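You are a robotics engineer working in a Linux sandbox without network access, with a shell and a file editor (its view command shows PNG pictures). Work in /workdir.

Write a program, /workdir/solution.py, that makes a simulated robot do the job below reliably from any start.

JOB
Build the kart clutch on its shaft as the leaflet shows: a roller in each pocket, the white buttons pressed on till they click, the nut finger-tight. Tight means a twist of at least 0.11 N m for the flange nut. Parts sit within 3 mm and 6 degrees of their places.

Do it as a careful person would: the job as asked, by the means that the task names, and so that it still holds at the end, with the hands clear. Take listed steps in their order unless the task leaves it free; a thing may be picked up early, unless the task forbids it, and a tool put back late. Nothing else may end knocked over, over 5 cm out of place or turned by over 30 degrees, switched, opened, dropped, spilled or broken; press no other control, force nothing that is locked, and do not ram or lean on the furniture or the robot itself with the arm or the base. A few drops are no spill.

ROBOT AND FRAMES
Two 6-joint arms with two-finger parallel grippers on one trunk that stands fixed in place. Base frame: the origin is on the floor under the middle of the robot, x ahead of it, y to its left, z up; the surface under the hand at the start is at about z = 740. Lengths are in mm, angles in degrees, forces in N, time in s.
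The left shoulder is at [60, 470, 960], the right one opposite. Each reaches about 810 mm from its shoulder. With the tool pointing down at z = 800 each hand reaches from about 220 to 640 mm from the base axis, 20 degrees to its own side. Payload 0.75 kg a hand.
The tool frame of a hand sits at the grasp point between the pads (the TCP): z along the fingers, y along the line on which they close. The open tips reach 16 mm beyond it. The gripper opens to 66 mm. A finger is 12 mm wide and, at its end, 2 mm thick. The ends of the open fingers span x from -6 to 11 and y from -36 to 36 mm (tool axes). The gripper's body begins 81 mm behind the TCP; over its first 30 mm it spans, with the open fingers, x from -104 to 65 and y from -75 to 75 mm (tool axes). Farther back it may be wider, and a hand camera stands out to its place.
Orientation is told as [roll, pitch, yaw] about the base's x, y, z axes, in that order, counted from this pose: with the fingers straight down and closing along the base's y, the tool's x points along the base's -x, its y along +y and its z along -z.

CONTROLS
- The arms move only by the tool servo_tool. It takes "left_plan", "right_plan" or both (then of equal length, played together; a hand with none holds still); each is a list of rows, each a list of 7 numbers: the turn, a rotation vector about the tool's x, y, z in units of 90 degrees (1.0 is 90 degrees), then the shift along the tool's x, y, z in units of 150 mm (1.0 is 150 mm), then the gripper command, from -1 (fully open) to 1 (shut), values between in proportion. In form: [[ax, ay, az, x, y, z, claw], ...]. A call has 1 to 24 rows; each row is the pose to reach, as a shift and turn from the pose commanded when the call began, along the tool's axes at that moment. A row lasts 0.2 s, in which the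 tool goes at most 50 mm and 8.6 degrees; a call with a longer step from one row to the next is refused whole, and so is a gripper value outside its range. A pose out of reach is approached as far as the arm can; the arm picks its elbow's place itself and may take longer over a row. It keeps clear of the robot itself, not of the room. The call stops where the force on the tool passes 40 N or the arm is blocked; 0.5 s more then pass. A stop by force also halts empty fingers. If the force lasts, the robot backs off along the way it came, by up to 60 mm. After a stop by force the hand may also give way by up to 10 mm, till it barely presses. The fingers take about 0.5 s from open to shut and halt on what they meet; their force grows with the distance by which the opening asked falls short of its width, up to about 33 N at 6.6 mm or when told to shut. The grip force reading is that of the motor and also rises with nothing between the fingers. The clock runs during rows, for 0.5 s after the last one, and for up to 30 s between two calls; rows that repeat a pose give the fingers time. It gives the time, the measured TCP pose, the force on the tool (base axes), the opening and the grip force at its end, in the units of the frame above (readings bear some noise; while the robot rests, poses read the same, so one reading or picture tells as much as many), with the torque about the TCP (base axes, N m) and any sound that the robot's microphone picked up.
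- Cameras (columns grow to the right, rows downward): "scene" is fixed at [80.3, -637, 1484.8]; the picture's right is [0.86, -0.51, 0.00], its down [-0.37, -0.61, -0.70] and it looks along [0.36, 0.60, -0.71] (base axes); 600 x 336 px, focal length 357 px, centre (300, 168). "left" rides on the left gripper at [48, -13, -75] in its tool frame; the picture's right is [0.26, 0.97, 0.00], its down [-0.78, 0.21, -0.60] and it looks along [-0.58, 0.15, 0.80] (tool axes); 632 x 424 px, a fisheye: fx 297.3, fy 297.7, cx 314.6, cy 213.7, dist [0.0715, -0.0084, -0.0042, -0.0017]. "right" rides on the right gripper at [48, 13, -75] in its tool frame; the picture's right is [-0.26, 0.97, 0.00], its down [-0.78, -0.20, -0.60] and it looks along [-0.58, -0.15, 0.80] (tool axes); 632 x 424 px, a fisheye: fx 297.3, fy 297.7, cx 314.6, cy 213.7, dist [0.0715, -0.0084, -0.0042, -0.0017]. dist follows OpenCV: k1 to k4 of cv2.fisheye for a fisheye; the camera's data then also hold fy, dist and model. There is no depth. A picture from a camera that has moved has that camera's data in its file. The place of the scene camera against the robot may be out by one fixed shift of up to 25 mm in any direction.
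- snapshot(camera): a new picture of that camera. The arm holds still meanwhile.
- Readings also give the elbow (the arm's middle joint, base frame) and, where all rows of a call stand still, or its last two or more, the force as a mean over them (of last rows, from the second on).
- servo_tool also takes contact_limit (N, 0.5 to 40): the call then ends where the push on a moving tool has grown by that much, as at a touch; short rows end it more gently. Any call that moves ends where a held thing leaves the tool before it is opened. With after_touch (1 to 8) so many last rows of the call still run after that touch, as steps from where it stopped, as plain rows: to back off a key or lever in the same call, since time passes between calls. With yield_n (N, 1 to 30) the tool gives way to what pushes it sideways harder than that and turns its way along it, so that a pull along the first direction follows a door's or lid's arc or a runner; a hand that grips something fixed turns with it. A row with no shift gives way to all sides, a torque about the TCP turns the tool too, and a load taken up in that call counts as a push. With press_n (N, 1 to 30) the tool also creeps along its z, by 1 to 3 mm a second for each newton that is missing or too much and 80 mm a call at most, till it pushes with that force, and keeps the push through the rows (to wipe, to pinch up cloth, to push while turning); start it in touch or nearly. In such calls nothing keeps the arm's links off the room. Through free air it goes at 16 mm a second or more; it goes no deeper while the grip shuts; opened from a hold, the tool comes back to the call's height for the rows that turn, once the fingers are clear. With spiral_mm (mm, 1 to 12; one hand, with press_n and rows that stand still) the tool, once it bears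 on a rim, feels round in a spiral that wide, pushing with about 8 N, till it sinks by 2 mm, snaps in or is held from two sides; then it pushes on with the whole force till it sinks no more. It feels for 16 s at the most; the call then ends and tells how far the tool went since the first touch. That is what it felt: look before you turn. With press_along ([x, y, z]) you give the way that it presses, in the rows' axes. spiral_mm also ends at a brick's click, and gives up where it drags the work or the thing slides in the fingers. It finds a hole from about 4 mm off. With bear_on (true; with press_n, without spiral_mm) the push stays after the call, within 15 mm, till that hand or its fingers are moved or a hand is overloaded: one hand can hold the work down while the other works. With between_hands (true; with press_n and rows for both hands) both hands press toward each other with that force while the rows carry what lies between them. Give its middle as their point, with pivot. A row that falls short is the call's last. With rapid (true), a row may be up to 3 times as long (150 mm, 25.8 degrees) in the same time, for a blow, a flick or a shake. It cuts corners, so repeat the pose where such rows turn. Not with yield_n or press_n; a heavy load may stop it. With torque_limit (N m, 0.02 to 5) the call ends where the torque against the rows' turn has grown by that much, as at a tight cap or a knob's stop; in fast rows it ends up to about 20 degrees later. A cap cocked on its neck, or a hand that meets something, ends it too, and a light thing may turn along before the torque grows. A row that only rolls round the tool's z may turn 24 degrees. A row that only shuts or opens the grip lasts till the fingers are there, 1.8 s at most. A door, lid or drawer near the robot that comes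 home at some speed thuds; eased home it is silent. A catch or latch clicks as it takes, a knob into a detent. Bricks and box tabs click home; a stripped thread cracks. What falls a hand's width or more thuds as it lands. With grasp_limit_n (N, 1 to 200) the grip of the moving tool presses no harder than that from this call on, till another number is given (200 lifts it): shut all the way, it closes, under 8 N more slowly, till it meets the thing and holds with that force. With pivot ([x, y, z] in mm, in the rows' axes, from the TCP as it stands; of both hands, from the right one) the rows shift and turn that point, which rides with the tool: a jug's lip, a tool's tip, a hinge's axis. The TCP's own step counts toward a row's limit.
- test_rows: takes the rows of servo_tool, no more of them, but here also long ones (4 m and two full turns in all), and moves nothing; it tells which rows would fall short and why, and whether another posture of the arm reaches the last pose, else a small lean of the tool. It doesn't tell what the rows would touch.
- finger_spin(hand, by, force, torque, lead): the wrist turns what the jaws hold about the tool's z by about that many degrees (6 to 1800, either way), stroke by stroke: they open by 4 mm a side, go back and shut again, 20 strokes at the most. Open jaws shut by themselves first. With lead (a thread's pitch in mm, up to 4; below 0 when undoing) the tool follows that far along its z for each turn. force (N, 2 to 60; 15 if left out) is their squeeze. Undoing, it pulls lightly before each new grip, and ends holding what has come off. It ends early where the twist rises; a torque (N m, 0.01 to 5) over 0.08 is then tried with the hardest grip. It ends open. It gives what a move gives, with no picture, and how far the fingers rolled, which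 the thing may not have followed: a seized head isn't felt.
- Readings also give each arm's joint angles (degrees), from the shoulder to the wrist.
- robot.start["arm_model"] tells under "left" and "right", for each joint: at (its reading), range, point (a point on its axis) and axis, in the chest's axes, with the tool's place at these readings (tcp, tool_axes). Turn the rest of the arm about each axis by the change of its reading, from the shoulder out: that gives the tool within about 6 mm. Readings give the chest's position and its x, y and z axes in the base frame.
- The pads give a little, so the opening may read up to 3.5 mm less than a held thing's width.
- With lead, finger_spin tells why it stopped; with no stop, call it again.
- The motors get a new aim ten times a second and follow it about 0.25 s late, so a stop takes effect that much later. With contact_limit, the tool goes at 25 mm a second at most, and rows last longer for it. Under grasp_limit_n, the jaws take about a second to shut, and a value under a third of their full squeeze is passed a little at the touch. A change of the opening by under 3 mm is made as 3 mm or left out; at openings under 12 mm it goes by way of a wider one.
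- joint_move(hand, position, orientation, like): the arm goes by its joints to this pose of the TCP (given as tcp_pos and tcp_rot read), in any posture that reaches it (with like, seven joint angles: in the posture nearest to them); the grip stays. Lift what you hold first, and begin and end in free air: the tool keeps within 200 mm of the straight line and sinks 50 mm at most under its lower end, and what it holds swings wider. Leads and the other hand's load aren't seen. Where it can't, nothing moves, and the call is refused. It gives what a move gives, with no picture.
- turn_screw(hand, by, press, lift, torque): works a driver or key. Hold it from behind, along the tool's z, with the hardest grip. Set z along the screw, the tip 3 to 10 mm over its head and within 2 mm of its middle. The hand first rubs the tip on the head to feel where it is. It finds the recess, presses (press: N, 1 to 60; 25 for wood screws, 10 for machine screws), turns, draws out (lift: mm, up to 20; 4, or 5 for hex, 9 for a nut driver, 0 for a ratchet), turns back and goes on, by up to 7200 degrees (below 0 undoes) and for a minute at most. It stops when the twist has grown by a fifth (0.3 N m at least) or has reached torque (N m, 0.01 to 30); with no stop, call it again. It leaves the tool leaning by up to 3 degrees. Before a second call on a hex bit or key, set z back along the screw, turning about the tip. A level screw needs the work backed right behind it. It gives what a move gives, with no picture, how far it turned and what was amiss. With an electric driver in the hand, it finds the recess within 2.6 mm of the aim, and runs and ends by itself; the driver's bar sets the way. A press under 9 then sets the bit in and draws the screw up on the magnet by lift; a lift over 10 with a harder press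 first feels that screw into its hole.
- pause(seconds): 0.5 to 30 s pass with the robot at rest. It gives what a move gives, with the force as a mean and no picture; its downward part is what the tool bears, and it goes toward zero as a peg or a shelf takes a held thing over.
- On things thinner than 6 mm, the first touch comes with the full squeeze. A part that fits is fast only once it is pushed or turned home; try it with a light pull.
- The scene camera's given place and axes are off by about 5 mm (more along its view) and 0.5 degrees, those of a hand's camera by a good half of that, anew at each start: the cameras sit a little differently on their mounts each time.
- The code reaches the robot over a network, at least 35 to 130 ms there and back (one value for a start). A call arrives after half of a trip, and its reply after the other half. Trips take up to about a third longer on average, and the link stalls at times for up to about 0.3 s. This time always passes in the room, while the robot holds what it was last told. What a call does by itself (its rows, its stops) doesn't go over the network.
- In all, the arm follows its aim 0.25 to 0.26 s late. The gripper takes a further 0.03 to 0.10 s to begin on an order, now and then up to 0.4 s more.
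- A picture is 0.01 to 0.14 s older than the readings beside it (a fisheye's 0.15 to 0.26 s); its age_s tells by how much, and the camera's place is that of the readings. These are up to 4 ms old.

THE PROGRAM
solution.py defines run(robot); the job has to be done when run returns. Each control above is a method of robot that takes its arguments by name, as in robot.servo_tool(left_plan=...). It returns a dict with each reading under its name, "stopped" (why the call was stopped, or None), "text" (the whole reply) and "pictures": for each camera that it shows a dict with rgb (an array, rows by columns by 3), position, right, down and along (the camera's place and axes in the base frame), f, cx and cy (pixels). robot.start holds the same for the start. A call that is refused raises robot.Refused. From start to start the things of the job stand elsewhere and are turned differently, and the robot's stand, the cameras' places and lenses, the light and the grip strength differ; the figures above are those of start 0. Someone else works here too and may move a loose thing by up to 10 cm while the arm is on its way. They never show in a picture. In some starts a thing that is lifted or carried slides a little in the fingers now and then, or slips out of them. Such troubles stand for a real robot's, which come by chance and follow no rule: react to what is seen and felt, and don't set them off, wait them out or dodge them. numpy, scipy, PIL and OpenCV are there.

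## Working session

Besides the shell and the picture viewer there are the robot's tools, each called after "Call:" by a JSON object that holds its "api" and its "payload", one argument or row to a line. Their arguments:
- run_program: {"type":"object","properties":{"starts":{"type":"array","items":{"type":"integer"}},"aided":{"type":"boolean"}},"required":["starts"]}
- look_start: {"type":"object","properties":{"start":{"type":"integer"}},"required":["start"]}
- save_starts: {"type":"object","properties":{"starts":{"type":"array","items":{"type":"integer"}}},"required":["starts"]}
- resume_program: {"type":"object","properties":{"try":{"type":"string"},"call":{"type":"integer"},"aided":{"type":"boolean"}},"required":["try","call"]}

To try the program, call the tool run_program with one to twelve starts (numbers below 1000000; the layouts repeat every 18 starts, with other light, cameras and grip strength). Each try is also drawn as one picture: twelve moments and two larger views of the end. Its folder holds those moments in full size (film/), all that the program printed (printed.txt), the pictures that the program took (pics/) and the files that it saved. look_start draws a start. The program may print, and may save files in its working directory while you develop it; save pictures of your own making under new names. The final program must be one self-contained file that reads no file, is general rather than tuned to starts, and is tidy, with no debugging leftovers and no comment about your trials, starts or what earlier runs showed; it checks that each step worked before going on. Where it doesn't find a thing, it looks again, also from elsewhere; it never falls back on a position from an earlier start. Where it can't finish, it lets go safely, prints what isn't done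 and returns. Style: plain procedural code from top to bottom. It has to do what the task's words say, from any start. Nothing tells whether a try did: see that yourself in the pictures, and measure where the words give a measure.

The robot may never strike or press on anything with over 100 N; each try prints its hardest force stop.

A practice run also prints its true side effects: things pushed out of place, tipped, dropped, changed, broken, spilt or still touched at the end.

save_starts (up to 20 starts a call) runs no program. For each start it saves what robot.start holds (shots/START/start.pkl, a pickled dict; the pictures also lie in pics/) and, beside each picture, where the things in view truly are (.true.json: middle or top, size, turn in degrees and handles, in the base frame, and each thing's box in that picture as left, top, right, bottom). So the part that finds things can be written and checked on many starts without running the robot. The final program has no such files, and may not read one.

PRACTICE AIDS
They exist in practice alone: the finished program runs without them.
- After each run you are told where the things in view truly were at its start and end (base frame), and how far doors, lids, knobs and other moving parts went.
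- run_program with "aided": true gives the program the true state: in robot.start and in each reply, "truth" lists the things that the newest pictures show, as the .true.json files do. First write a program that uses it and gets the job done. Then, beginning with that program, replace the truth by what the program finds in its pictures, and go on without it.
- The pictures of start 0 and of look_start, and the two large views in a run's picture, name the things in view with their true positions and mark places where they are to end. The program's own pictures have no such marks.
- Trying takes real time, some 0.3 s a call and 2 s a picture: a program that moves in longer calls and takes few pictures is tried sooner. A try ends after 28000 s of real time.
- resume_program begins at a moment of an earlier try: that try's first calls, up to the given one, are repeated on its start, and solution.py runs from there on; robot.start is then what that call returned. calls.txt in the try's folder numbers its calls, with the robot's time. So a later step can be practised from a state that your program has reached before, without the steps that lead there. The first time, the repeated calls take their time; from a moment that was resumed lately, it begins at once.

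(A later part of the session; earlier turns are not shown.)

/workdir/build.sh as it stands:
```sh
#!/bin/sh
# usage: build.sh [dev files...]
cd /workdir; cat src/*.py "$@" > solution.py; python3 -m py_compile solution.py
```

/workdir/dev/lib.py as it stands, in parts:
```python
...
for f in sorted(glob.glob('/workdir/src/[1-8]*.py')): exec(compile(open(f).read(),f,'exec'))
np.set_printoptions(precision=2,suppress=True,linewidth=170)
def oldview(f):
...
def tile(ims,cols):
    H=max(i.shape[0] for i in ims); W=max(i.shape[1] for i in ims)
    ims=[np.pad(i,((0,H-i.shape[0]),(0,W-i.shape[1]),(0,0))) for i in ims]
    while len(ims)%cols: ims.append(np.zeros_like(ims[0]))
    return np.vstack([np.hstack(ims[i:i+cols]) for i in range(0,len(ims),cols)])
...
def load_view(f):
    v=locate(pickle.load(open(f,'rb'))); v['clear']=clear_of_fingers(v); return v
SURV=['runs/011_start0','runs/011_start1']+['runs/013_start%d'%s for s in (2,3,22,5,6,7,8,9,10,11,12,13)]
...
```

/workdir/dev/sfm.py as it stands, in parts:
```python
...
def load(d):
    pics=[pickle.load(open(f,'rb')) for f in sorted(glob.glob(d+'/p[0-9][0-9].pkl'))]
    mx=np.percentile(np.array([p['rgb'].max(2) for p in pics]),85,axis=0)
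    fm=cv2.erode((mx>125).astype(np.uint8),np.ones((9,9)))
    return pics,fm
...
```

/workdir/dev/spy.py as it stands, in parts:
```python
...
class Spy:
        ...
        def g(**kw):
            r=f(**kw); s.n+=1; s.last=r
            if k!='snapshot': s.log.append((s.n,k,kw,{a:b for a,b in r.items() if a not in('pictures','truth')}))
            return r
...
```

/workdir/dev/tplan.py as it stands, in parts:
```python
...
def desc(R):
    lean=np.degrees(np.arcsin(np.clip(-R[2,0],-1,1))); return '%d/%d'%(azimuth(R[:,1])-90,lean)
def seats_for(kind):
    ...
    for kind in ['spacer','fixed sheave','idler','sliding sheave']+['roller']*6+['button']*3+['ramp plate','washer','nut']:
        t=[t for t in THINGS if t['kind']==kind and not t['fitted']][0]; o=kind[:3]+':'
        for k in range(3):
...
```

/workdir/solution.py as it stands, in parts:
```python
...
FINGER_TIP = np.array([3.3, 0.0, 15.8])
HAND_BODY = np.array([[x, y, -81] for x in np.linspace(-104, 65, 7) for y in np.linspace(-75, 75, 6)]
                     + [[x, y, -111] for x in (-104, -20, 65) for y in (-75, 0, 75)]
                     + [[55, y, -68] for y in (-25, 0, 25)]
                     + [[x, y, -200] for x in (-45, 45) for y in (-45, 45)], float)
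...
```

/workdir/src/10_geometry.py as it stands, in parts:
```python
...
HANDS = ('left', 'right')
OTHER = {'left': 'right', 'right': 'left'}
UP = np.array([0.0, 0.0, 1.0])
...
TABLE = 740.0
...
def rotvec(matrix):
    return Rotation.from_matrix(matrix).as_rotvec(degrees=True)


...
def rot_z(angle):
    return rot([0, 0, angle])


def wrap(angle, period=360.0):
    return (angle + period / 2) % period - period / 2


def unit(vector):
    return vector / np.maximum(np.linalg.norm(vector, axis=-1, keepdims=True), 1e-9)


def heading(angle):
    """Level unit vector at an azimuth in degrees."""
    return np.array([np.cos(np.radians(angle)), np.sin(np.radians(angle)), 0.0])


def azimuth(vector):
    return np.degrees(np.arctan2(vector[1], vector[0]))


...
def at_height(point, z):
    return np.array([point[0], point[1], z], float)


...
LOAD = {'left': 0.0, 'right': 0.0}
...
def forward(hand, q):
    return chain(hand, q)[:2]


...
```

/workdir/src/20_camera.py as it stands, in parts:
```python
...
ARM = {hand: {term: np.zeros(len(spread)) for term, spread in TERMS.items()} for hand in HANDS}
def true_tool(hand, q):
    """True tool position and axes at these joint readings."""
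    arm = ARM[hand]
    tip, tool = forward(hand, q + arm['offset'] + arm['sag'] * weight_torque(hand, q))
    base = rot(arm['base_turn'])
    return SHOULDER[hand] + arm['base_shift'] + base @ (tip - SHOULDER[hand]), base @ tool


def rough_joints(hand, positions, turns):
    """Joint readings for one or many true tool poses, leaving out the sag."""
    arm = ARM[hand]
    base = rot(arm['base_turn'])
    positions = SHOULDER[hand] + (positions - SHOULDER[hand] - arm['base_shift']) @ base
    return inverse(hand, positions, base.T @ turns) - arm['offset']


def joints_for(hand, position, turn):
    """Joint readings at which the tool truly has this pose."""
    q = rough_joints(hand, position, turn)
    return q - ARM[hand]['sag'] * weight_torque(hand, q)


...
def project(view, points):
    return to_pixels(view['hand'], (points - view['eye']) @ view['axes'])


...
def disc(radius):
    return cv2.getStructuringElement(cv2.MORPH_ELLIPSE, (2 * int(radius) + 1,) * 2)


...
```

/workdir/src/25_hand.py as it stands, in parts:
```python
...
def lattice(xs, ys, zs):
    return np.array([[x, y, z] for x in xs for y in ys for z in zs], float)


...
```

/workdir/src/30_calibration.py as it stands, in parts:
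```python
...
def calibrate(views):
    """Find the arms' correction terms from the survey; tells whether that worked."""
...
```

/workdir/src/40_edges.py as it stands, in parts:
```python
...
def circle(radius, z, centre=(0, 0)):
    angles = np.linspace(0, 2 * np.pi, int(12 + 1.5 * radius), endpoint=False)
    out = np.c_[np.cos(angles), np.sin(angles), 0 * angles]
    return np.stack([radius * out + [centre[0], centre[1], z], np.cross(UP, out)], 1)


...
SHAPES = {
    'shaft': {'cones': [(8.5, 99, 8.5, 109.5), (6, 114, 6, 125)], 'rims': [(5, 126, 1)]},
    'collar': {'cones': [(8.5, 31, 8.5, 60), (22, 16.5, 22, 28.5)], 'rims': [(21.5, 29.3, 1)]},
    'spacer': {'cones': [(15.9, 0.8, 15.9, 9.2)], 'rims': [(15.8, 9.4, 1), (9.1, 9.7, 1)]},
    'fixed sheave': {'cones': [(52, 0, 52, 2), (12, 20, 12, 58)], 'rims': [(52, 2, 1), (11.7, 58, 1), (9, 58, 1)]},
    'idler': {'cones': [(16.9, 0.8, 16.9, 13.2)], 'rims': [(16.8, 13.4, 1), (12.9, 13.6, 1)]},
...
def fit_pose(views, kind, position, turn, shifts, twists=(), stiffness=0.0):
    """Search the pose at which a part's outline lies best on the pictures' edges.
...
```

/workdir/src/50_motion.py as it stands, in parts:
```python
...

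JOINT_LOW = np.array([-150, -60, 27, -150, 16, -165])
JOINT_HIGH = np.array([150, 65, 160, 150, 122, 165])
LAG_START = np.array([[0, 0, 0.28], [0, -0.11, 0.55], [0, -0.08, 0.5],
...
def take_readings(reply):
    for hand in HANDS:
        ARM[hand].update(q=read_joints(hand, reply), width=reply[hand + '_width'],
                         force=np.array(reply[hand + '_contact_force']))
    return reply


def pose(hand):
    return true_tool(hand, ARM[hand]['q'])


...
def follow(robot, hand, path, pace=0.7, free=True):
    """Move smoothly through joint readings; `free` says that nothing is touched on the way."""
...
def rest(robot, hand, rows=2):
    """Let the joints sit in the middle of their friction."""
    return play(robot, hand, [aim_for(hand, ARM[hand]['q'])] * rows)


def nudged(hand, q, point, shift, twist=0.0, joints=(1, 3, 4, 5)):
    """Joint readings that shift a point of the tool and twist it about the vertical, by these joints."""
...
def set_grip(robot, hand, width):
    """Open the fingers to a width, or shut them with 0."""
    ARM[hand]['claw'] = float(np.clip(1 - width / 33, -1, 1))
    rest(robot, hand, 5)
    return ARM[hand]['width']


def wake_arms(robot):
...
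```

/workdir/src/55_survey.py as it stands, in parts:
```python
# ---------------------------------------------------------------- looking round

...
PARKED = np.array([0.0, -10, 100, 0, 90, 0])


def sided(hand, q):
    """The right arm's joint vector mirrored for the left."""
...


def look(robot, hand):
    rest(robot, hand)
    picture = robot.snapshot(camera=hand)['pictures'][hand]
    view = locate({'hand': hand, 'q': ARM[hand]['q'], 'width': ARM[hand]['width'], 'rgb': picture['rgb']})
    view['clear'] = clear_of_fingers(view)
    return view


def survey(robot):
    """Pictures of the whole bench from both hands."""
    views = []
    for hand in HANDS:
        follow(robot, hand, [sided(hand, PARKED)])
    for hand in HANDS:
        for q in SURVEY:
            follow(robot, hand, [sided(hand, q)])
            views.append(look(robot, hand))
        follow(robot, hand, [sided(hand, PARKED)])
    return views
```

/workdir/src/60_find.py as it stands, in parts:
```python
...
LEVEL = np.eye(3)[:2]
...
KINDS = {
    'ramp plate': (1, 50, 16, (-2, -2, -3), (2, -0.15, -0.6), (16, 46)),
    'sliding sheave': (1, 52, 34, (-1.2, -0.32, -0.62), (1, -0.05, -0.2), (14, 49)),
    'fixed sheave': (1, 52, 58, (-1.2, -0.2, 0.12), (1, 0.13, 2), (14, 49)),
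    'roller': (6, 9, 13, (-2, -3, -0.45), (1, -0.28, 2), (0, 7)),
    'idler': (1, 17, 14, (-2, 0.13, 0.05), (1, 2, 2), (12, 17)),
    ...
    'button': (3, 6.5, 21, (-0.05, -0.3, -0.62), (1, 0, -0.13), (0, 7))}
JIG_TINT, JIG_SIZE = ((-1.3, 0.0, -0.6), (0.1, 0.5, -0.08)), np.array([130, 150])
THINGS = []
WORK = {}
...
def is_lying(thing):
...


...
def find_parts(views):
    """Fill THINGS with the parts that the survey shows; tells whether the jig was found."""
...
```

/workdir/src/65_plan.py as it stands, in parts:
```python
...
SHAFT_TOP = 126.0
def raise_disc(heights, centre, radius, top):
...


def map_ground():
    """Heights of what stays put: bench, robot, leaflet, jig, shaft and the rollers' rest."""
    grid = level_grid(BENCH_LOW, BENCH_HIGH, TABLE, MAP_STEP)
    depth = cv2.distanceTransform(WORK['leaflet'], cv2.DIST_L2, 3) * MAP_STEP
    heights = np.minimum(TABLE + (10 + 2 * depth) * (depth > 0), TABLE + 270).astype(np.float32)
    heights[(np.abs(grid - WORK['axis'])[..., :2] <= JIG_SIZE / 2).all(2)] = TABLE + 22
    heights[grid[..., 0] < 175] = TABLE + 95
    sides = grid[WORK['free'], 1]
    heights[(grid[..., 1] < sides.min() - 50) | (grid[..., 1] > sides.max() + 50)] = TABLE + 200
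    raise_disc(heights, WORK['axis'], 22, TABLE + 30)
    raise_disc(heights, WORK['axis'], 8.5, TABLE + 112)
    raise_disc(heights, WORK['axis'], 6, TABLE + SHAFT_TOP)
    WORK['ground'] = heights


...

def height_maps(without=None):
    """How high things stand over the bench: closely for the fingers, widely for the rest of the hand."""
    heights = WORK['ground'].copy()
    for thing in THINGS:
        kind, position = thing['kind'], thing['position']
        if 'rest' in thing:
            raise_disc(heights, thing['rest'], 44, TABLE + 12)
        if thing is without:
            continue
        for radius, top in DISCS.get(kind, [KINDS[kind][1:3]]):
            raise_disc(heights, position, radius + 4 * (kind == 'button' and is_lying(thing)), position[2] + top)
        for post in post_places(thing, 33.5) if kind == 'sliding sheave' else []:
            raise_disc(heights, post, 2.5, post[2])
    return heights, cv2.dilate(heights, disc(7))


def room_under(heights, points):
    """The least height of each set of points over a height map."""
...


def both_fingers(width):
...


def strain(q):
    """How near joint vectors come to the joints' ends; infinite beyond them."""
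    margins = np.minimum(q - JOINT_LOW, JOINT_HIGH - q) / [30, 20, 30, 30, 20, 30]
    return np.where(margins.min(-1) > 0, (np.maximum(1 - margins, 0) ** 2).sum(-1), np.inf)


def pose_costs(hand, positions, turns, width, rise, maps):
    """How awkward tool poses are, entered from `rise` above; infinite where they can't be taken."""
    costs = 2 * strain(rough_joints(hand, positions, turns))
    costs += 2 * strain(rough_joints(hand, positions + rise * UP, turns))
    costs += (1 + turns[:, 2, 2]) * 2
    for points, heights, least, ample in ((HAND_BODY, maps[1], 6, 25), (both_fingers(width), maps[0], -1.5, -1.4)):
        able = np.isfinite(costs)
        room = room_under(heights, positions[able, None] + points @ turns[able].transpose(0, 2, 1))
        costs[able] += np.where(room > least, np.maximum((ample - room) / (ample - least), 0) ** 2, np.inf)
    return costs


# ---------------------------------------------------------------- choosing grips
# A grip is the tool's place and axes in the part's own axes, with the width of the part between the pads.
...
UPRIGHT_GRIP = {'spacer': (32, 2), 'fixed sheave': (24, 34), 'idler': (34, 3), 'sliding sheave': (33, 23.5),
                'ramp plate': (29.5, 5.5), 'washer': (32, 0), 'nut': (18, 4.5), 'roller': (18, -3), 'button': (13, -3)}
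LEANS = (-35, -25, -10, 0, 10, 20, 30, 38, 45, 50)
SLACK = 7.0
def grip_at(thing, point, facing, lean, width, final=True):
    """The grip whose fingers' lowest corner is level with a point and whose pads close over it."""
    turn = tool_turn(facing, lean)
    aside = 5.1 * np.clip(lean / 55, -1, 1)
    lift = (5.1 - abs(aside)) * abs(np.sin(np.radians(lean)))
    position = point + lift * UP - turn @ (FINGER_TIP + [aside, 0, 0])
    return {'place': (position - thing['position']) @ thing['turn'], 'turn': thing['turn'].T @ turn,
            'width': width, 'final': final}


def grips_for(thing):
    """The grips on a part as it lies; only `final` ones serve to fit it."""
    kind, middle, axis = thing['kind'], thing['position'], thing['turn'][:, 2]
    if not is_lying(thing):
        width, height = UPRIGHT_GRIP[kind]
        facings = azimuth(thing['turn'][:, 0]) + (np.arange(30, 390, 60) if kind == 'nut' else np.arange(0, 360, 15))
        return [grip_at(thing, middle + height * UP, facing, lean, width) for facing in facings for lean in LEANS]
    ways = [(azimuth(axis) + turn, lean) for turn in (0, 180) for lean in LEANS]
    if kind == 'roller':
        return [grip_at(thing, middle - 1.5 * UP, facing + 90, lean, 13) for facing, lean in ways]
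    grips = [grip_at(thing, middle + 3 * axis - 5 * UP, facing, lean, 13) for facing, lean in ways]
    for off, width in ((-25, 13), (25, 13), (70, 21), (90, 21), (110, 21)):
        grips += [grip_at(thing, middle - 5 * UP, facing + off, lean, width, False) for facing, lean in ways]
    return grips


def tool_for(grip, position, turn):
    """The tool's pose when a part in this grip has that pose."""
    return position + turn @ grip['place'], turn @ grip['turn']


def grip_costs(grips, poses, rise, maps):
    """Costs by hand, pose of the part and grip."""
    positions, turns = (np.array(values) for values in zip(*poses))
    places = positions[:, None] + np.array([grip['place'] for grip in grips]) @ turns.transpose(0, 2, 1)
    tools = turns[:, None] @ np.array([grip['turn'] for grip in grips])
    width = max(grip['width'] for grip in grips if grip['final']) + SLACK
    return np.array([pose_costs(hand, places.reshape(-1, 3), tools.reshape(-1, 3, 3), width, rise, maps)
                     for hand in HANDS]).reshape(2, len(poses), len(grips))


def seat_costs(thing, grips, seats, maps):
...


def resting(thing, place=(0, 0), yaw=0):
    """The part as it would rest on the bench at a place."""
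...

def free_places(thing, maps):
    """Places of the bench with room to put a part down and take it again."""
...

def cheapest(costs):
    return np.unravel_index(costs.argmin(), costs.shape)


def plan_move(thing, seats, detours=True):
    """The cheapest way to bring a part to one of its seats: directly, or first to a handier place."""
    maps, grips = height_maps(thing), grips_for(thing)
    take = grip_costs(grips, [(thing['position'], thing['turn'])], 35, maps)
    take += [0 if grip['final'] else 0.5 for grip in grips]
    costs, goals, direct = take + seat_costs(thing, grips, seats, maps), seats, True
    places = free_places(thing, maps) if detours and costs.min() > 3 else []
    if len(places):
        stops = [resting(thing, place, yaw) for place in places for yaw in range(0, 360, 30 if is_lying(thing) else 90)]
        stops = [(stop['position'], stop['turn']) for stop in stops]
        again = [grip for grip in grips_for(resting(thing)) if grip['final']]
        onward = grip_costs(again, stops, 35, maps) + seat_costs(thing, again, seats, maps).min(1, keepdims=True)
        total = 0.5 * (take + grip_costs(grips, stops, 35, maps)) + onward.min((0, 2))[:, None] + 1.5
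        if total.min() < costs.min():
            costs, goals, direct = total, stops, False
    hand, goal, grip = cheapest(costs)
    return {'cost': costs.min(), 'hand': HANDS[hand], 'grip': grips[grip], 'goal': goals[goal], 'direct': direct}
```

View /tmp/a.png

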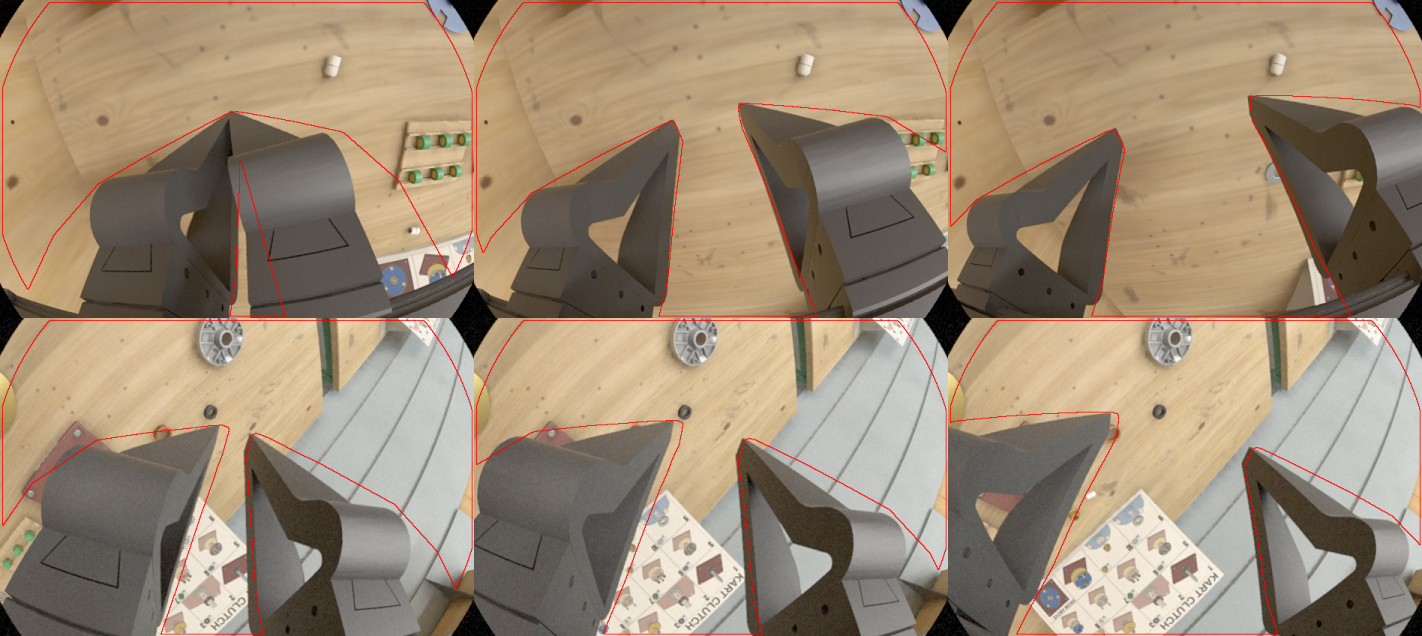

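```bash
cd /workdir && python3 - <<'E'
p='/workdir/src/50_motion.py'; s=open(p).read()
s=s.replace("JOINT_LOW = np.array([-150, -60, 27, -150, 16, -165])\nJOINT_HIGH = np.array([150, 65, 160, 150, 122, 165])","JOINT_LOW = np.array([-150, -60, 20, -160, 16, -168])\nJOINT_HIGH = np.array([150, 68, 160, 160, 122, 168])")
open(p,'w').write(s)
p='/workdir/src/60_find.py'; s=open(p).read()
s=s.replace("np.array([130, 150])","np.array([128, 148])")
open(p,'w').write(s)
p='/workdir/src/65_plan.py'; s=open(p).read()
s=s.replace("""    heights[(np.abs(grid - WORK['axis'])[..., :2] <= JIG_SIZE / 2).all(2)] = TABLE + 22
""","""    heights[(np.abs(grid - WORK['axis'])[..., :2] <= JIG_SIZE / 2).all(2)] = TABLE + 16
    for bolt in lattice((-55, 55), (-65, 65), (0,)):
        raise_disc(heights, WORK['axis'] + bolt, 8, TABLE + 22)
""")
s=s.replace("return heights, cv2.dilate(heights, disc(7))","return heights, cv2.dilate(heights, disc(5))")
s=s.replace("/ [30, 20, 30, 30, 20, 30]","/ [30, 15, 35, 30, 20, 30]")
s=s.replace("(HAND_BODY, maps[1], 6, 25)","(HAND_BODY, maps[1], 5, 22)")
a=s.index('def grips_for'); b=s.index('def tool_for')
s=s[:a]+'''def grips_for(thing):
    """The grips on a part as it lies; only `final` ones serve to fit it."""
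    kind, middle, axis = thing['kind'], thing['position'], thing['turn'][:, 2]
    ways = [(turn, lean) for turn in range(0, 360, 15) for lean in LEANS]
    if not is_lying(thing):
        (width, height), yaw = UPRIGHT_GRIP[kind], azimuth(thing['turn'][:, 0])
        return [grip_at(thing, middle + height * UP, yaw + turn, lean, width, kind != 'nut' or turn % 60 == 30)
                for turn, lean in ways]
    if kind == 'roller':
        return [grip_at(thing, middle - 1.5 * UP, azimuth(axis) + turn, lean, 13)
                for turn, lean in ways if turn % 180 == 90]
    return [grip_at(thing, middle + 3 * axis * (turn % 180 == 0) - 5 * UP, azimuth(axis) + turn, lean,
                    round(np.abs(heading(turn)) @ [13, 21, 0]), turn % 180 == 0) for turn, lean in ways]


'''+s[b:]
s=s.replace("""    width = max(grip['width'] for grip in grips if grip['final']) + SLACK
    return np.array([pose_costs(hand, places.reshape(-1, 3), tools.reshape(-1, 3, 3), width, rise, maps)
                     for hand in HANDS]).reshape(2, len(poses), len(grips))
""","""    widths = np.tile([grip['width'] + SLACK for grip in grips], len(poses))
    return np.array([pose_costs(hand, places.reshape(-1, 3), tools.reshape(-1, 3, 3), widths, rise, maps)
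                     for hand in HANDS]).reshape(2, len(poses), len(grips))
""")
a=s.index('def pose_costs'); b=s.index('# ---------------------------------------------------------------- choosing')
s=s[:a]+'''def pose_costs(hand, positions, turns, widths, rise, maps):
    """How awkward tool poses are, entered from `rise` above; infinite where they can't be taken."""
    costs = 2 * (1 + turns[:, 2, 2] + sum(strain(rough_joints(hand, positions + h * UP, turns)) for h in (0, rise)))
    able = np.isfinite(costs)
    room = room_under(maps[1], positions[able, None] + HAND_BODY @ turns[able].transpose(0, 2, 1))
    costs[able] += np.where(room > 5, np.maximum((22 - room) / 17, 0) ** 2, np.inf)
    able = np.isfinite(costs)
    fingers = both_fingers(0) + widths[able, None, None] * (both_fingers(1) - both_fingers(0))
    points = positions[able, None] + fingers @ turns[able].transpose(0, 2, 1)
    costs[able] += np.where(room_under(maps[0], points) > -1.5, 0, np.inf) + 0.4 * (room_under(maps[1], points) < -1.5)
    return costs


'''+s[b:]
s=s.replace("aside = 5.1 * np.clip","aside = 5 * np.clip").replace("(5.1 - abs(aside))","(5 - abs(aside))")
s=s.replace("LEANS = (-35, -25, -10, 0, 10, 20, 30, 38, 45, 50)","LEANS = (-35, -25, -10, 0, 10, 20, 28, 35, 40, 45, 50)")
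s=s.replace("def height_maps(without=None):","def height_maps(without=None, built=False):").replace("""    heights = WORK['ground'].copy()
""","""    heights = WORK['ground'].copy()
    if built:
        raise_disc(heights, WORK['axis'], 52, TABLE + 108)
""")
a=s.index('def plan_move')
s=s[:a]+'''def taking_costs(thing, grips, maps):
    return grip_costs(grips, [(thing['position'], thing['turn'])], 25, maps) + [0.7 * (not g['final']) for g in grips]


def best_plan(costs, grips, goals, direct):
    hand, goal, grip = np.unravel_index(costs.argmin(), costs.shape)
    return {'cost': costs.min(), 'hand': HANDS[hand], 'grip': grips[grip], 'goal': goals[goal], 'direct': direct}


def plan_direct(thing, seats):
    """The cheapest way to bring a part straight to one of its seats."""
    maps, grips = height_maps(thing), grips_for(thing)
    return best_plan(taking_costs(thing, grips, maps) + seat_costs(thing, grips, seats, maps), grips, seats, True)


def plan_detour(thing, seats):
    """The cheapest way to bring a part to a place on the bench from which it can go to a seat."""
    maps, later, grips = height_maps(thing), height_maps(thing, built=True), grips_for(thing)
    take = taking_costs(thing, grips, maps)
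    best = np.argsort(take.min((0, 1)))[:40]
    grips, take = [grips[k] for k in best], take[..., best]
    stops = [resting(thing, place, yaw) for place in free_places(thing, maps) for yaw in range(0, 360, 30)]
    stops = [(stop['position'], stop['turn']) for stop in stops + [resting(thing, WORK['axis'])]]
    again = [grip for grip in grips_for(resting(thing)) if grip['final']][::1 if is_lying(thing) else 5]
    onward = grip_costs(again, stops, 25, later) + seat_costs(thing, again, seats, maps).min(1, keepdims=True)
    costs = 0.6 * (take + grip_costs(grips, stops, 25, maps)) + onward.min((0, 2))[:, None] + 1.5
    return best_plan(costs, grips, stops, False)


def plan_move(thing, seats):
    plan = plan_direct(thing, seats)
    return plan if plan['cost'] < 3 else min(plan, plan_detour(thing, seats), key=lambda plan: plan['cost'])


def in_shadow(thing):
    """Whether the finished clutch would make a part much harder to take."""
    grips = grips_for(thing)
    now, later = (taking_costs(thing, grips, height_maps(thing, built)).min() for built in (False, True))
    return later > now + 1
'''
s=s.replace('''def cheapest(costs):
    return np.unravel_index(costs.argmin(), costs.shape)


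''','')
open(p,'w').write(s)
p='/workdir/dev/tplan.py'; s=open(p).read()
a=s.index("        t=[t for t in THINGS if t['kind']==kind and not")
s=s[:a]+'''        if kind in ('fixed sheave','sliding sheave'):
            for t in THINGS:
                if not t['fitted'] and t['kind'] in ('button','nut','washer','ramp plate','idler') and in_shadow(t):
                    S=[(WORK['axis']+115*UP+(40*heading(180) if t['kind']=='button' else 0),rot_z(a)) for a in range(0,360,30)]
                    p=plan_detour(t,S); out.append('[%s %.1f]'%(t['kind'][:3],p['cost']))
                    if p['cost']<99: t['position'],t['turn']=p['goal']
        t=[t for t in THINGS if t['kind']==kind and not t['fitted']][0]; o=kind[:3]+':'
        for k in range(3):
            p=(plan_direct if kind=='roller' else plan_move)(t,seats_for(kind))
            o+='%s%.1f'%(p['hand'][0].upper(),p['cost'])
            t['position'],t['turn']=p['goal']
            if p['direct']: o+='(%s)'%desc(t['turn']@p['grip']['turn']).split('/')[1]; break
            o+='>'
        t['fitted']=True
        if p['cost']>1.5 or k: out.append(o)
    print(d[-7:],'%.0fs'%(time.time()-t0),*out)
'''
open(p,'w').write(s)
E
python3 dev/tplan.py
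```

```text
_start0 6s [but 4.5] but:L1.6(-45) but:R3.1>R1.6(-45) but:R3.3>R1.6(-45) nut:R2.2(39)
_start1 6s [was 3.9] [but 3.6] fix:L2.2>R0.4(0) sli:L1.9>R0.4(0) but:R1.6(-50) but:R2.1(79) but:R1.6(-45)
_start2 6s [was 1.9] idl:L1.9(35) but:Linf(55) but:R2.0(64) but:R3.6>R1.6(-45)
_start3 9s [but 4.6] fix:L2.0>R0.5(10) idl:R1.8(35) sli:L2.2>R0.5(10) but:R1.6(-50) but:R2.9(79) but:R2.0(55) nut:L2.4>R0.5(10)
start22 5s [nut 3.1] but:R2.7(90) but:R3.1>R1.6(-45) but:R1.6(-55)
_start5 7s [nut 2.0] sli:L1.9>R0.4(0) but:R3.2>R1.6(-45) but:R1.6(-50) but:R1.6(-49)
_start6 2s rol:R2.3(-44) rol:R4.6(50) rol:Linf(-34) but:L2.0(-69) but:R1.7(55) but:R2.0(-55)
_start7 6s [idl 3.3] but:R3.9>L1.6(-50) but:R1.7(65) but:R3.9>L1.6(-45)
_start8 6s spa:L1.7(35) sli:L1.6(34) rol:R1.9(-29) rol:R1.8(-39) but:R1.6(-50) but:R4.3>R1.6(-45) but:R3.1>R1.6(-45)
_start9 6s [but 3.9] [but 4.4] fix:L3.0(45) sli:L2.9(45) but:R1.6(-45) but:R3.2>R1.6(-45) but:R1.6(-45)
start10 6s [was 2.0] [nut 4.3] fix:R2.6(39) idl:L2.0>R0.5(-10) sli:L2.7(44) but:R2.6(79) but:R1.6(-45) but:R1.6(-45)
start11 5s fix:L2.4(45) idl:L2.6(45) sli:L2.1(44) rol:R1.9(48) rol:R2.6(-44) rol:R6.8(-44) but:R3.1>R1.6(-45) but:Linf(54) but:R2.5(79)
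start12 4s [but 7.2] rol:R3.7(50) rol:Linf(-35) rol:L2.4(-5) rol:L5.2(20) but:R1.6(-45) but:R3.1>L1.6(-50) but:L2.0(65) ram:R2.0(39)
start13 6s [nut 2.2] rol:R6.7(50) rol:L1.9(-5) rol:L1.8(-5) rol:Linf(-35) but:R2.1(-62) but:L3.2>L1.6(-45) but:R2.2(-55) ram:R2.2>L0.6(20) was:R1.6(45)
```

```bash
cd /workdir && cat > src/70_handling.py <<'E'
# ---------------------------------------------------------------- carrying parts

HELD = {'left': None, 'right': None}
MASS = {'fixed sheave': 0.15, 'sliding sheave': 0.15, 'ramp plate': 0.1}


def held_pose(hand):
    """Position and axes of the part in a hand."""
    (tip, tool), grip = pose(hand), HELD[hand]['grip']
    turn = tool @ grip['turn'].T
    return tip - turn @ grip['place'], turn


def note_grip(view, position, turn):
    """Keep how the part lies in the hand that took this picture."""
    thing = HELD[view['hand']]
    thing.update(position=position, turn=turn)
    thing['grip'] = dict(thing['grip'], place=(view['tip'] - position) @ turn, turn=turn.T @ view['tool'])


def in_tool(hand, points):
    """Points of the held part in the tool frame."""
    grip = HELD[hand]['grip']
    return (points - grip['place']) @ grip['turn']


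def foot_of(kind):
    return {'roller': -6.5, 'button': -10.5}.get(kind, 0.0)


def hull_of(kind):
    radius, height = KINDS[kind][1:3]
    return np.vstack([circle(r, foot_of(kind) + z)[:, 0] for r, z in ((radius, 0), (radius / 2, 0), (min(radius, 17), height))])


def room_at(hand, q, heights):
    """How high the hand and what it holds are over a height map."""
    points = [HAND_BODY, both_fingers(ARM[hand]['width'])]
    points += [in_tool(hand, hull_of(HELD[hand]['kind']))] if HELD[hand] else []
    tip, tool = true_tool(hand, q)
    return room_under(heights, tip + np.vstack(points) @ tool.T)


def raised(hand, q, by):
    """Joint readings with the finger tips straight higher; the tool tilts where the arm is too short."""
    tip, tool = true_tool(hand, q)
    upper = joints_for(hand, tip + by * UP, tool)
    if not strain(upper) < strain(q) + 0.15 or not np.isfinite(strain(upper)):
        upper = nudged(hand, q, FINGER_TIP, by * UP, joints=(0, 1, 2))
    return np.clip(upper, JOINT_LOW, JOINT_HIGH)


def travel(robot, hand, goal):
    """Go to these joint readings over whatever stands between."""
    if np.abs(ARM[OTHER[hand]]['q'] - sided(OTHER[hand], PARKED)).max() > 8 and goal is not PARK[hand]:
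        travel(robot, OTHER[hand], PARK[OTHER[hand]])
    heights = height_maps(HELD[hand])[1]
    out, back = [ARM[hand]['q']], [goal]
    for _ in range(30):
        rooms = [room_at(hand, q, heights) for q in np.linspace(out[-1], back[-1], 24)]
        if min(rooms) > 14:
            break
        lower = min(out, back, key=lambda path: true_tool(hand, path[-1])[0][2])
        lower = out if rooms[0] <= 14 else back if rooms[-1] <= 14 else lower
        lower.append(raised(hand, lower[-1], 16))
    return follow(robot, hand, out[1:] + back[::-1])


def off_by(hand, point, goal):
    tip, tool = pose(hand)
    return goal - tip - tool @ point


def bring(robot, hand, point, goal, level, upright=1.5):
    """Nudge a point of the tool through free air until it is within these distances of a goal."""
    for k in range(7):
        error = off_by(hand, point, goal)
        if np.hypot(error[0], error[1]) < level and abs(error[2]) < upright:
            break
        tip, tool = pose(hand)
        if np.linalg.norm(error) > 4:
            q = joints_for(hand, tip + error, tool)
        else:
            q = nudged(hand, ARM[hand]['q'], point, error, joints=(3, 4, 5))
            if abs(true_tool(hand, q)[0][2] - tip[2] - error[2]) > 0.7 * upright:
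                q = nudged(hand, ARM[hand]['q'], point, error)
        follow(robot, hand, [q])
    dbg('bring', k, off_by(hand, point, goal))


def slide(robot, hand, point, goal, turn=None, free=False):
    """Move a point of the tool slowly along a straight line."""
    (tip, tool), error = pose(hand), off_by(hand, point, goal)
    if turn is None and np.linalg.norm(error) < 14:
        path = [nudged(hand, ARM[hand]['q'], point, error)]
    else:
        turn = tool if turn is None else turn
        path = [joints_for(hand, goal - share * error - turn @ point, turn) for share in (0.75, 0.5, 0.25, 0)]
    return follow(robot, hand, path, 0.1, free)


def twists_for(thing, angle):
    """The turn about the vertical that a picture can tell for this part."""
    return [angle * UP] if is_lying(thing) or 'marks' in SHAPES[thing['kind']] else []


def viewpoint(hand, position, turn, maps):
    """Joint readings a little back from a tool pose, from which the camera sees what it would grip."""
    places = np.array([position - back * turn[:, 2] + up * UP for back, up in ((32, 14), (20, 24), (0, 32), (0, 25))])
    costs = pose_costs(hand, places, np.array([turn] * 4), np.full(4, 50), 0, maps) + [0, 0.5, 1, 3]
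    return joints_for(hand, places[costs.argmin() if np.isfinite(costs.min()) else -1], turn)


def sight(robot, hand, thing):
    """Measure a loose part from where the hand is; tells whether it is there."""
    view = look(robot, hand)
    position, turn, support = fit_pose([view], thing['kind'], thing['position'], thing['turn'], 7 * LEVEL,
                                       twists_for(thing, 25))
    dbg('sight', thing['kind'], position - thing['position'], rotvec(turn @ thing['turn'].T)[2], support)
    if support > 0.3:
        thing.update(position=position, turn=turn)
    return support > 0.3


def take(robot, hand, thing, grip):
    """Grip a loose part; tells whether it is in the hand."""
    ARM[hand]['claw'] = 1 - 50 / 33
    travel(robot, hand, viewpoint(hand, *tool_for(grip, thing['position'], thing['turn']), height_maps(thing)))
    if not sight(robot, hand, thing):
        return False
    position, turn = tool_for(grip, thing['position'], thing['turn'])
    tips = position + turn @ FINGER_TIP
    above = max(top_of(thing) + 6 - tips[2], 10) * UP
    ARM[hand]['claw'] = 1 - (grip['width'] + SLACK + 1) / 33
    follow(robot, hand, [joints_for(hand, position + above, turn)], 0.3)
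    bring(robot, hand, FINGER_TIP, tips + above, 1.2, 4)
    slide(robot, hand, FINGER_TIP, tips)
    dbg('down', off_by(hand, FINGER_TIP, tips))
    for _ in range(2):
        if abs(off_by(hand, FINGER_TIP, tips)[2]) > 0.9:
            slide(robot, hand, FINGER_TIP, tips)
    width = set_grip(robot, hand, 0)
    dbg('gripped', off_by(hand, FINGER_TIP, tips), width)
    if not -5 < width - grip['width'] < 2.5 and (grip['final'] or width < 8):
        set_grip(robot, hand, grip['width'] + SLACK)
        return False
    view = look(robot, hand)
    across = unit(at_height(view['tool'][:, 1], 0))
    middle = thing['position'] + across * ((view['tip'] + view['tool'] @ FINGER_TIP - thing['position']) @ across)
    position, turn, support = fit_pose([view], thing['kind'], middle, thing['turn'],
                                       [1.5 * across, 4 * np.cross(UP, across)], twists_for(thing, 10), 0.02)
    dbg('in hand', (position - middle) @ np.array([np.cross(across, UP), across, UP]).T, support)
    HELD[hand], thing['grip'] = thing, grip
    note_grip(view, position, turn)
    LOAD[hand] = MASS.get(thing['kind'], 0.0)
    return True


def top_of(thing):
    kind = thing['kind']
    return thing['position'][2] + (KINDS[kind][1] if is_lying(thing) else foot_of(kind) + KINDS[kind][2])


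def check_grip(view):
    """Measure again how the part lies in the hand."""
    hand = view['hand']
    (position, turn), (x, y, z) = held_pose(hand), view['tool'].T
    fit = fit_pose([view], HELD[hand]['kind'], position, turn, [6 * x, 1.5 * y, 6 * z], [12 * y], 0.1)
    same = fit_pose([view], HELD[hand]['kind'], position, turn, [0.3 * y])[2]
    dbg('regrip', (fit[0] - position) @ view['tool'], rotvec(fit[1] @ turn.T) @ y, fit[2], same)
    if fit[2] > same + 0.08:
        note_grip(view, *fit[:2])


def let_go(robot, hand):
    thing = HELD[hand]
    thing['position'], thing['turn'] = held_pose(hand)
    rest(robot, hand)
    LOAD[hand], HELD[hand] = 0.0, None
    set_grip(robot, hand, ARM[hand]['width'] + SLACK + 2)


def put_down(robot, hand, position, turn):
    """Set the held part on the bench."""
    thing = HELD[hand]
    place, tool = tool_for(thing['grip'], position, turn)
    travel(robot, hand, joints_for(hand, place + 12 * UP, tool))
    middle = in_tool(hand, np.zeros(3))
    for _ in range(3):
        if off_by(hand, middle, position)[2] < -0.7:
            slide(robot, hand, middle, held_pose(hand)[0] + (off_by(hand, middle, position)[2] - 1) * UP)
    dbg('put down', off_by(hand, middle, position))
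    let_go(robot, hand)
    thing.update(resting(thing, thing['position'], azimuth(thing['turn'][:, 2 * is_lying(thing)])))


E
cat > src/80_rings.py <<'E'
# ---------------------------------------------------------------- parts that go on the shaft

# The heights over the bench at which a part's foot meets an edge on its way down, and its seat.
STAGES = {'spacer': (126, 112, 30), 'fixed sheave': (126, 112, 40), 'idler': (126, 98, 52),
          'sliding sheave': (126, 98, 66), 'ramp plate': (126, 112, 98), 'washer': (126, 114), 'nut': (126, 119)}
AXIS = {}


def fitted(kind):
    return [thing for thing in THINGS if thing['kind'] == kind and thing['fitted']]


def shaft_seats(kind):
    return [(WORK['axis'] + STAGES[kind][-1] * UP, rot_z(yaw)) for yaw in range(0, 360, 15)]


def without_held(view):
    """The picture with the held part masked out."""
    thing, clear = HELD[view['hand']], view['clear'].copy()
    if thing:
        position, turn = held_pose(view['hand'])
        hull = cv2.convexHull(project(view, position + hull_of(thing['kind']) @ turn.T).round().astype(np.int32))
        cv2.fillConvexPoly(clear, hull, 0)
    return dict({key: view[key] for key in ('hand', 'rgb', 'eye', 'axes')}, clear=cv2.erode(clear, disc(3)))


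def sight_shaft(view):
    view = without_held(view)
    for kind, z in [('shaft', 0), ('collar', 0)] + [(t['kind'], t['position'][2] - TABLE) for t in THINGS if t['fitted']]:
        position, _, support = fit_pose([view], kind, WORK['axis'] + z * UP, np.eye(3), 5 * LEVEL)
        dbg('  axis by', kind, (position - WORK['axis'])[:2], support)


def thread_on(robot, hand, seat):
    """Lower the held part over the shaft; tells whether it reached its seat."""
    thing = HELD[hand]
    kind, axis = thing['kind'], WORK['axis']
    place, tool = tool_for(thing['grip'], axis + (SHAFT_TOP + 8) * UP, seat[1])
    travel(robot, hand, joints_for(hand, place, tool))
    dbg('hover', off_by(hand, in_tool(hand, np.zeros(3)), axis + (SHAFT_TOP + 8) * UP))
    view = look(robot, hand)
    check_grip(view)
    sight_shaft(view)
    foot, tool = in_tool(hand, np.zeros(3)), tool_for(thing['grip'], *seat)[1]
    bring(robot, hand, foot, axis + (SHAFT_TOP + 5) * UP, 0.9, 3)
    z = SHAFT_TOP + 5
    while z > STAGES[kind][-1] - 5:
        z = max(z - 13, STAGES[kind][-1] - 5)
        slide(robot, hand, foot, axis + z * UP, tool)
        lag = off_by(hand, foot, axis + z * UP)
        dbg('sink', z, lag, ARM[hand]['force'])
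        if lag[2] < -7:
            break
    look(robot, hand)
    let_go(robot, hand)
    thing.update(fitted=True, position=axis + STAGES[kind][-1] * UP)
    follow(robot, hand, [viewpoint(hand, *pose(hand), height_maps())], 0.3)
    set_grip(robot, hand, 55)
    sight_shaft(look(robot, hand))
    return True


def fit_part(robot, kind):
    thing = next(thing for thing in THINGS if thing['kind'] == kind and not thing['fitted'])
    for _ in range(3):
        plan = plan_move(thing, shaft_seats(kind))
        hand = plan['hand']
        dbg('==', kind, hand, plan['cost'], plan['direct'], lean_of(thing['turn'] @ plan['grip']['turn']), robot.n)
        if not take(robot, hand, thing, plan['grip']):
            return False
        if plan['direct']:
            return thread_on(robot, hand, plan['goal'])
        put_down(robot, hand, *plan['goal'])


E
python3 - <<'E'
p='/workdir/src/55_survey.py'; s=open(p).read()
s=s.replace('''def look(robot''','''PARK = {hand: sided(hand, PARKED) for hand in HANDS}


def look(robot''').replace("[sided(hand, PARKED)]","[PARK[hand]]")
open(p,'w').write(s)
p='/workdir/src/70_handling.py'; s=open(p).read()
s=s.replace("sided(OTHER[hand], PARKED)","PARK[OTHER[hand]]")
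open(p,'w').write(s)
E
cat > dev/spy.py <<'E'

# ---- dev harness
import pickle, time, os, glob
np.set_printoptions(precision=1,suppress=True,linewidth=200)
_LOG=open('dbg.txt','w'); ROBOT=[None]
def dbg(*a):
    print(ROBOT[0].n if ROBOT[0] else '',*['%.2f'%x if isinstance(x,(float,np.floating)) else x for x in a],file=_LOG,flush=True)
def lean_of(R): return '%d/%d'%(wrap(azimuth(R[:,1])-90),np.degrees(np.arctan2(-R[2,0],-R[2,2])))
class Spy:
    def __init__(s,robot,n=0): s.r=robot; s.start=robot.start; s.n=n; s.log=[]; s.Refused=robot.Refused; ROBOT[0]=s
    def __getattr__(s,k):
        f=getattr(s.r,k)
        def g(**kw):
            r=f(**kw); s.n+=1; s.last=r
            if k!='snapshot':
                s.log.append((s.n,k,kw,{a:b for a,b in r.items() if a not in('pictures','truth')}))
                extra=[l for l in r['text'].split('\n') if not l.startswith(('left_','right_','t:','chest'))]
                if r['stopped'] or any(w in r['text'] for w in ('reach','sound','click','thud')): dbg('  !!',k,r['stopped'],' | '.join(extra)[:330])
            return r
        return g
_look=look
def look(robot,hand):
    v=_look(robot,hand); v['call']=robot.n; H=HELD[hand]
    pickle.dump(dict(hand=hand,q=v['q'],width=v['width'],rgb=v['rgb'],truth=robot.last.get('truth'),call=robot.n,load=LOAD[hand],
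        held=H and (H['kind'],)+held_pose(hand)),open('v%03d.pkl'%robot.n,'wb'))
    return v
STATE=('ARM','WORK','THINGS','HELD','LOAD','AXIS')
def keep(robot):
    pickle.dump({k:globals()[k] for k in STATE},open('s%d.pkl'%robot.n,'wb')); pickle.dump(ARM,open('arm.pkl','wb')); dbg('kept')
def recall(robot):
    """find the saved state that belongs to this resumed moment"""
    t,q=robot.start['t'],np.r_[robot.start['left_tcp_pos'],robot.start['right_tcp_pos']]
    best=None
    for f in glob.glob('/workdir/runs/%s_start*/s%d.pkl'%RESUME):
        S=pickle.load(open(f,'rb')); e=np.abs(np.r_[forward('left',S['ARM']['left']['q'])[0],forward('right',S['ARM']['right']['q'])[0]]-q).max()
        if best is None or e<best[0]: best=(e,S)
    globals().update(best[1]); dbg('recalled',best[0]); take_readings(robot.start)
E
cat > dev/x4.py <<'E'
def run(robot):
    robot=Spy(robot); t=time.time()
    wake_arms(robot); views=survey(robot); calibrate(views); find_parts(views); map_ground()
    for t in THINGS:
        if t['kind']=='roller': t['rest']=t['position']
    try:
        for kind in ['spacer','fixed sheave','idler','sliding sheave']:
            keep(robot)
            if not fit_part(robot,kind): break
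        keep(robot)
    finally: pickle.dump(robot.log,open('log.pkl','wb'))
E
sed -i "s/^np.set_printoptions(precision=2/def dbg(*a): print(*a)\nnp.set_printoptions(precision=2/" dev/lib.py
sed -i "s/    v=locate(pickle.load(open(f,'rb'))); v\['clear'\]/    v=pickle.load(open(f,'rb')); LOAD[v['hand']]=v.get('load',0); locate(v); LOAD[v['hand']]=0; v['clear']/" dev/lib.py
./build.sh dev/spy.py dev/x4.py
```

```text
(no output)
```

Call:
{"api": "run_program", "payload": {
  "starts": [0,5,6],
  "aided": true
}}

```text
start 0: the program ran to its end; ended at 375 s after 174 calls; force stops 0; side effects: none; picture: runs/015_start0/film.png
truly, at the start (base frame, mm): shaft spacer middle [565.0, 206.0, 745.0], turned 155.0 degrees; fixed sheave middle [253.0, -58.0, 769.0], turned -47.0 degrees; idler bushing middle [452.0, 67.0, 747.0], turned -117.0 degrees; sliding sheave middle [469.0, 318.0, 756.0], turned -55.0 degrees; roller weight middle [433.0, -200.0, 757.0], turned -7.0 degrees; roller weight middle [427.0, -241.0, 757.0], turned -7.0 degrees; roller weight middle [422.0, -283.0, 757.0], turned -7.0 degrees; roller weight middle [482.0, -206.0, 757.0], turned -7.0 degrees; roller weight middle [477.0, -248.0, 757.0], turned -7.0 degrees; roller weight middle [472.0, -289.0, 757.0], turned -7.0 degrees; ramp plate middle [237.0, -206.0, 748.0], turned 169.0 degrees; thick washer middle [446.0, -411.0, 742.0], turned 103.0 degrees; slide button middle [593.0, -258.0, 746.0], turned 70.0 degrees; slide button middle [585.0, -22.0, 746.0], turned 57.0 degrees; slide button middle [316.0, -399.0, 746.0], turned -26.0 degrees; flange nut middle [590.0, -80.0, 747.0], turned -24.0 degrees
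truly, at the end (base frame, mm): fixed sheave middle [446.0, -61.0, 809.0], turned -47.0 degrees; sliding sheave middle [446.0, -61.0, 822.0], turned 0.0 degrees; roller weight middle [433.0, -200.0, 757.0], turned -7.0 degrees; roller weight middle [427.0, -241.0, 757.0], turned -7.0 degrees; roller weight middle [422.0, -283.0, 757.0], turned -7.0 degrees; roller weight middle [482.0, -206.0, 757.0], turned -7.0 degrees; roller weight middle [477.0, -248.0, 757.0], turned -7.0 degrees; roller weight middle [472.0, -289.0, 757.0], turned -7.0 degrees; ramp plate middle [237.0, -206.0, 748.0], turned 169.0 degrees; thick washer middle [446.0, -411.0, 742.0], turned 103.0 degrees; slide button middle [593.0, -258.0, 746.0], turned 70.0 degrees; slide button middle [585.0, -22.0, 746.0], turned 57.0 degrees; slide button middle [316.0, -399.0, 746.0], turned -26.0 degrees; roller rest middle [453.0, -245.0, 746.0], turned -97.0 degrees; leaflet middle [762.0, -163.0, 873.0], turned -99.0 degrees
calibration: 3692 marks, misfit 0.36 mm

start 5: the program ran to its end; ended at 416 s after 187 calls; force stops 0; side effects: none; picture: runs/015_start5/film.png
truly, at the start (base frame, mm): shaft spacer middle [449.0, -14.0, 745.0], turned -79.0 degrees; fixed sheave middle [312.0, 64.0, 769.0], turned 73.0 degrees; idler bushing middle [557.0, -46.0, 747.0], turned 119.0 degrees; sliding sheave middle [462.0, 234.0, 756.0], turned -86.0 degrees; roller weight middle [469.0, -338.0, 757.0], turned 24.0 degrees; roller weight middle [486.0, -376.0, 757.0], turned 24.0 degrees; roller weight middle [503.0, -414.0, 757.0], turned 24.0 degrees; roller weight middle [515.0, -317.0, 757.0], turned 24.0 degrees; roller weight middle [532.0, -356.0, 757.0], turned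 24.0 degrees; roller weight middle [549.0, -394.0, 757.0], turned 24.0 degrees; ramp plate middle [426.0, -579.0, 748.0], turned 147.0 degrees; thick washer middle [308.0, -238.0, 742.0], turned -34.0 degrees; slide button middle [394.0, -342.0, 746.0], turned -58.0 degrees; slide button middle [544.0, -569.0, 746.0], turned -101.0 degrees; slide button middle [612.0, -294.0, 746.0], turned 42.0 degrees; flange nut middle [574.0, -168.0, 747.0], turned -154.0 degrees
truly, at the end (base frame, mm): fixed sheave middle [445.0, -161.0, 809.0], turned 73.0 degrees; sliding sheave middle [445.0, -161.0, 822.0], turned -120.0 degrees; roller weight middle [469.0, -338.0, 757.0], turned 24.0 degrees; roller weight middle [486.0, -376.0, 757.0], turned 24.0 degrees; roller weight middle [503.0, -414.0, 757.0], turned 24.0 degrees; roller weight middle [549.0, -394.0, 757.0], turned 24.0 degrees; ramp plate middle [426.0, -579.0, 748.0], turned 147.0 degrees; thick washer middle [308.0, -238.0, 742.0], turned -34.0 degrees; slide button middle [394.0, -342.0, 746.0], turned -58.0 degrees; slide button middle [544.0, -569.0, 746.0], turned -101.0 degrees; slide button middle [612.0, -294.0, 746.0], turned 42.0 degrees; flange nut middle [574.0, -168.0, 747.0], turned -154.0 degrees; roller rest middle [509.0, -366.0, 746.0], turned -66.0 degrees; leaflet middle [772.0, -151.0, 873.0], turned -93.0 degrees
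calibration: 4102 marks, misfit 0.28 mm

start 6: the program ran to its end; ended at 424 s after 185 calls; force stops 0; side effects: none; picture: runs/015_start6/film.png
truly, at the start (base frame, mm): shaft spacer middle [314.0, 99.0, 745.0], turned -13.0 degrees; fixed sheave middle [414.0, 236.0, 769.0], turned 19.0 degrees; idler bushing middle [520.0, 153.0, 747.0], turned 169.0 degrees; sliding sheave middle [533.0, 405.0, 756.0], turned -153.0 degrees; roller weight middle [325.0, -126.0, 757.0], turned 31.0 degrees; roller weight middle [347.0, -161.0, 757.0], turned 31.0 degrees; roller weight middle [369.0, -197.0, 757.0], turned 31.0 degrees; roller weight middle [368.0, -100.0, 757.0], turned 31.0 degrees; roller weight middle [390.0, -135.0, 757.0], turned 31.0 degrees; roller weight middle [412.0, -171.0, 757.0], turned 31.0 degrees; ramp plate middle [423.0, -388.0, 748.0], turned -80.0 degrees; thick washer middle [500.0, -128.0, 742.0], turned 134.0 degrees; slide button middle [389.0, -271.0, 746.0], turned -23.0 degrees; slide button middle [307.0, 3.0, 746.0], turned -129.0 degrees; slide button middle [451.0, -285.0, 746.0], turned -114.0 degrees; flange nut middle [478.0, -71.0, 747.0], turned -157.0 degrees
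truly, at the end (base frame, mm): fixed sheave middle [445.0, 40.0, 809.0], turned 90.0 degrees; sliding sheave middle [445.0, 39.0, 822.0], turned -121.0 degrees; roller weight middle [325.0, -126.0, 757.0], turned 31.0 degrees; roller weight middle [347.0, -161.0, 757.0], turned 31.0 degrees; roller weight middle [369.0, -197.0, 757.0], turned 31.0 degrees; roller weight middle [368.0, -100.0, 757.0], turned 31.0 degrees; roller weight middle [390.0, -135.0, 757.0], turned 31.0 degrees; roller weight middle [412.0, -171.0, 757.0], turned 31.0 degrees; ramp plate middle [423.0, -388.0, 748.0], turned -80.0 degrees; thick washer middle [500.0, -128.0, 742.0], turned 134.0 degrees; slide button middle [389.0, -271.0, 746.0], turned -23.0 degrees; slide button middle [307.0, 3.0, 746.0], turned -129.0 degrees; slide button middle [451.0, -285.0, 746.0], turned -114.0 degrees; flange nut middle [478.0, -71.0, 747.0], turned -157.0 degrees; roller rest middle [369.0, -148.0, 746.0], turned -59.0 degrees; leaflet middle [715.0, 67.0, 873.0], turned -108.0 degrees
calibration: 4159 marks, misfit 0.25 mm
```

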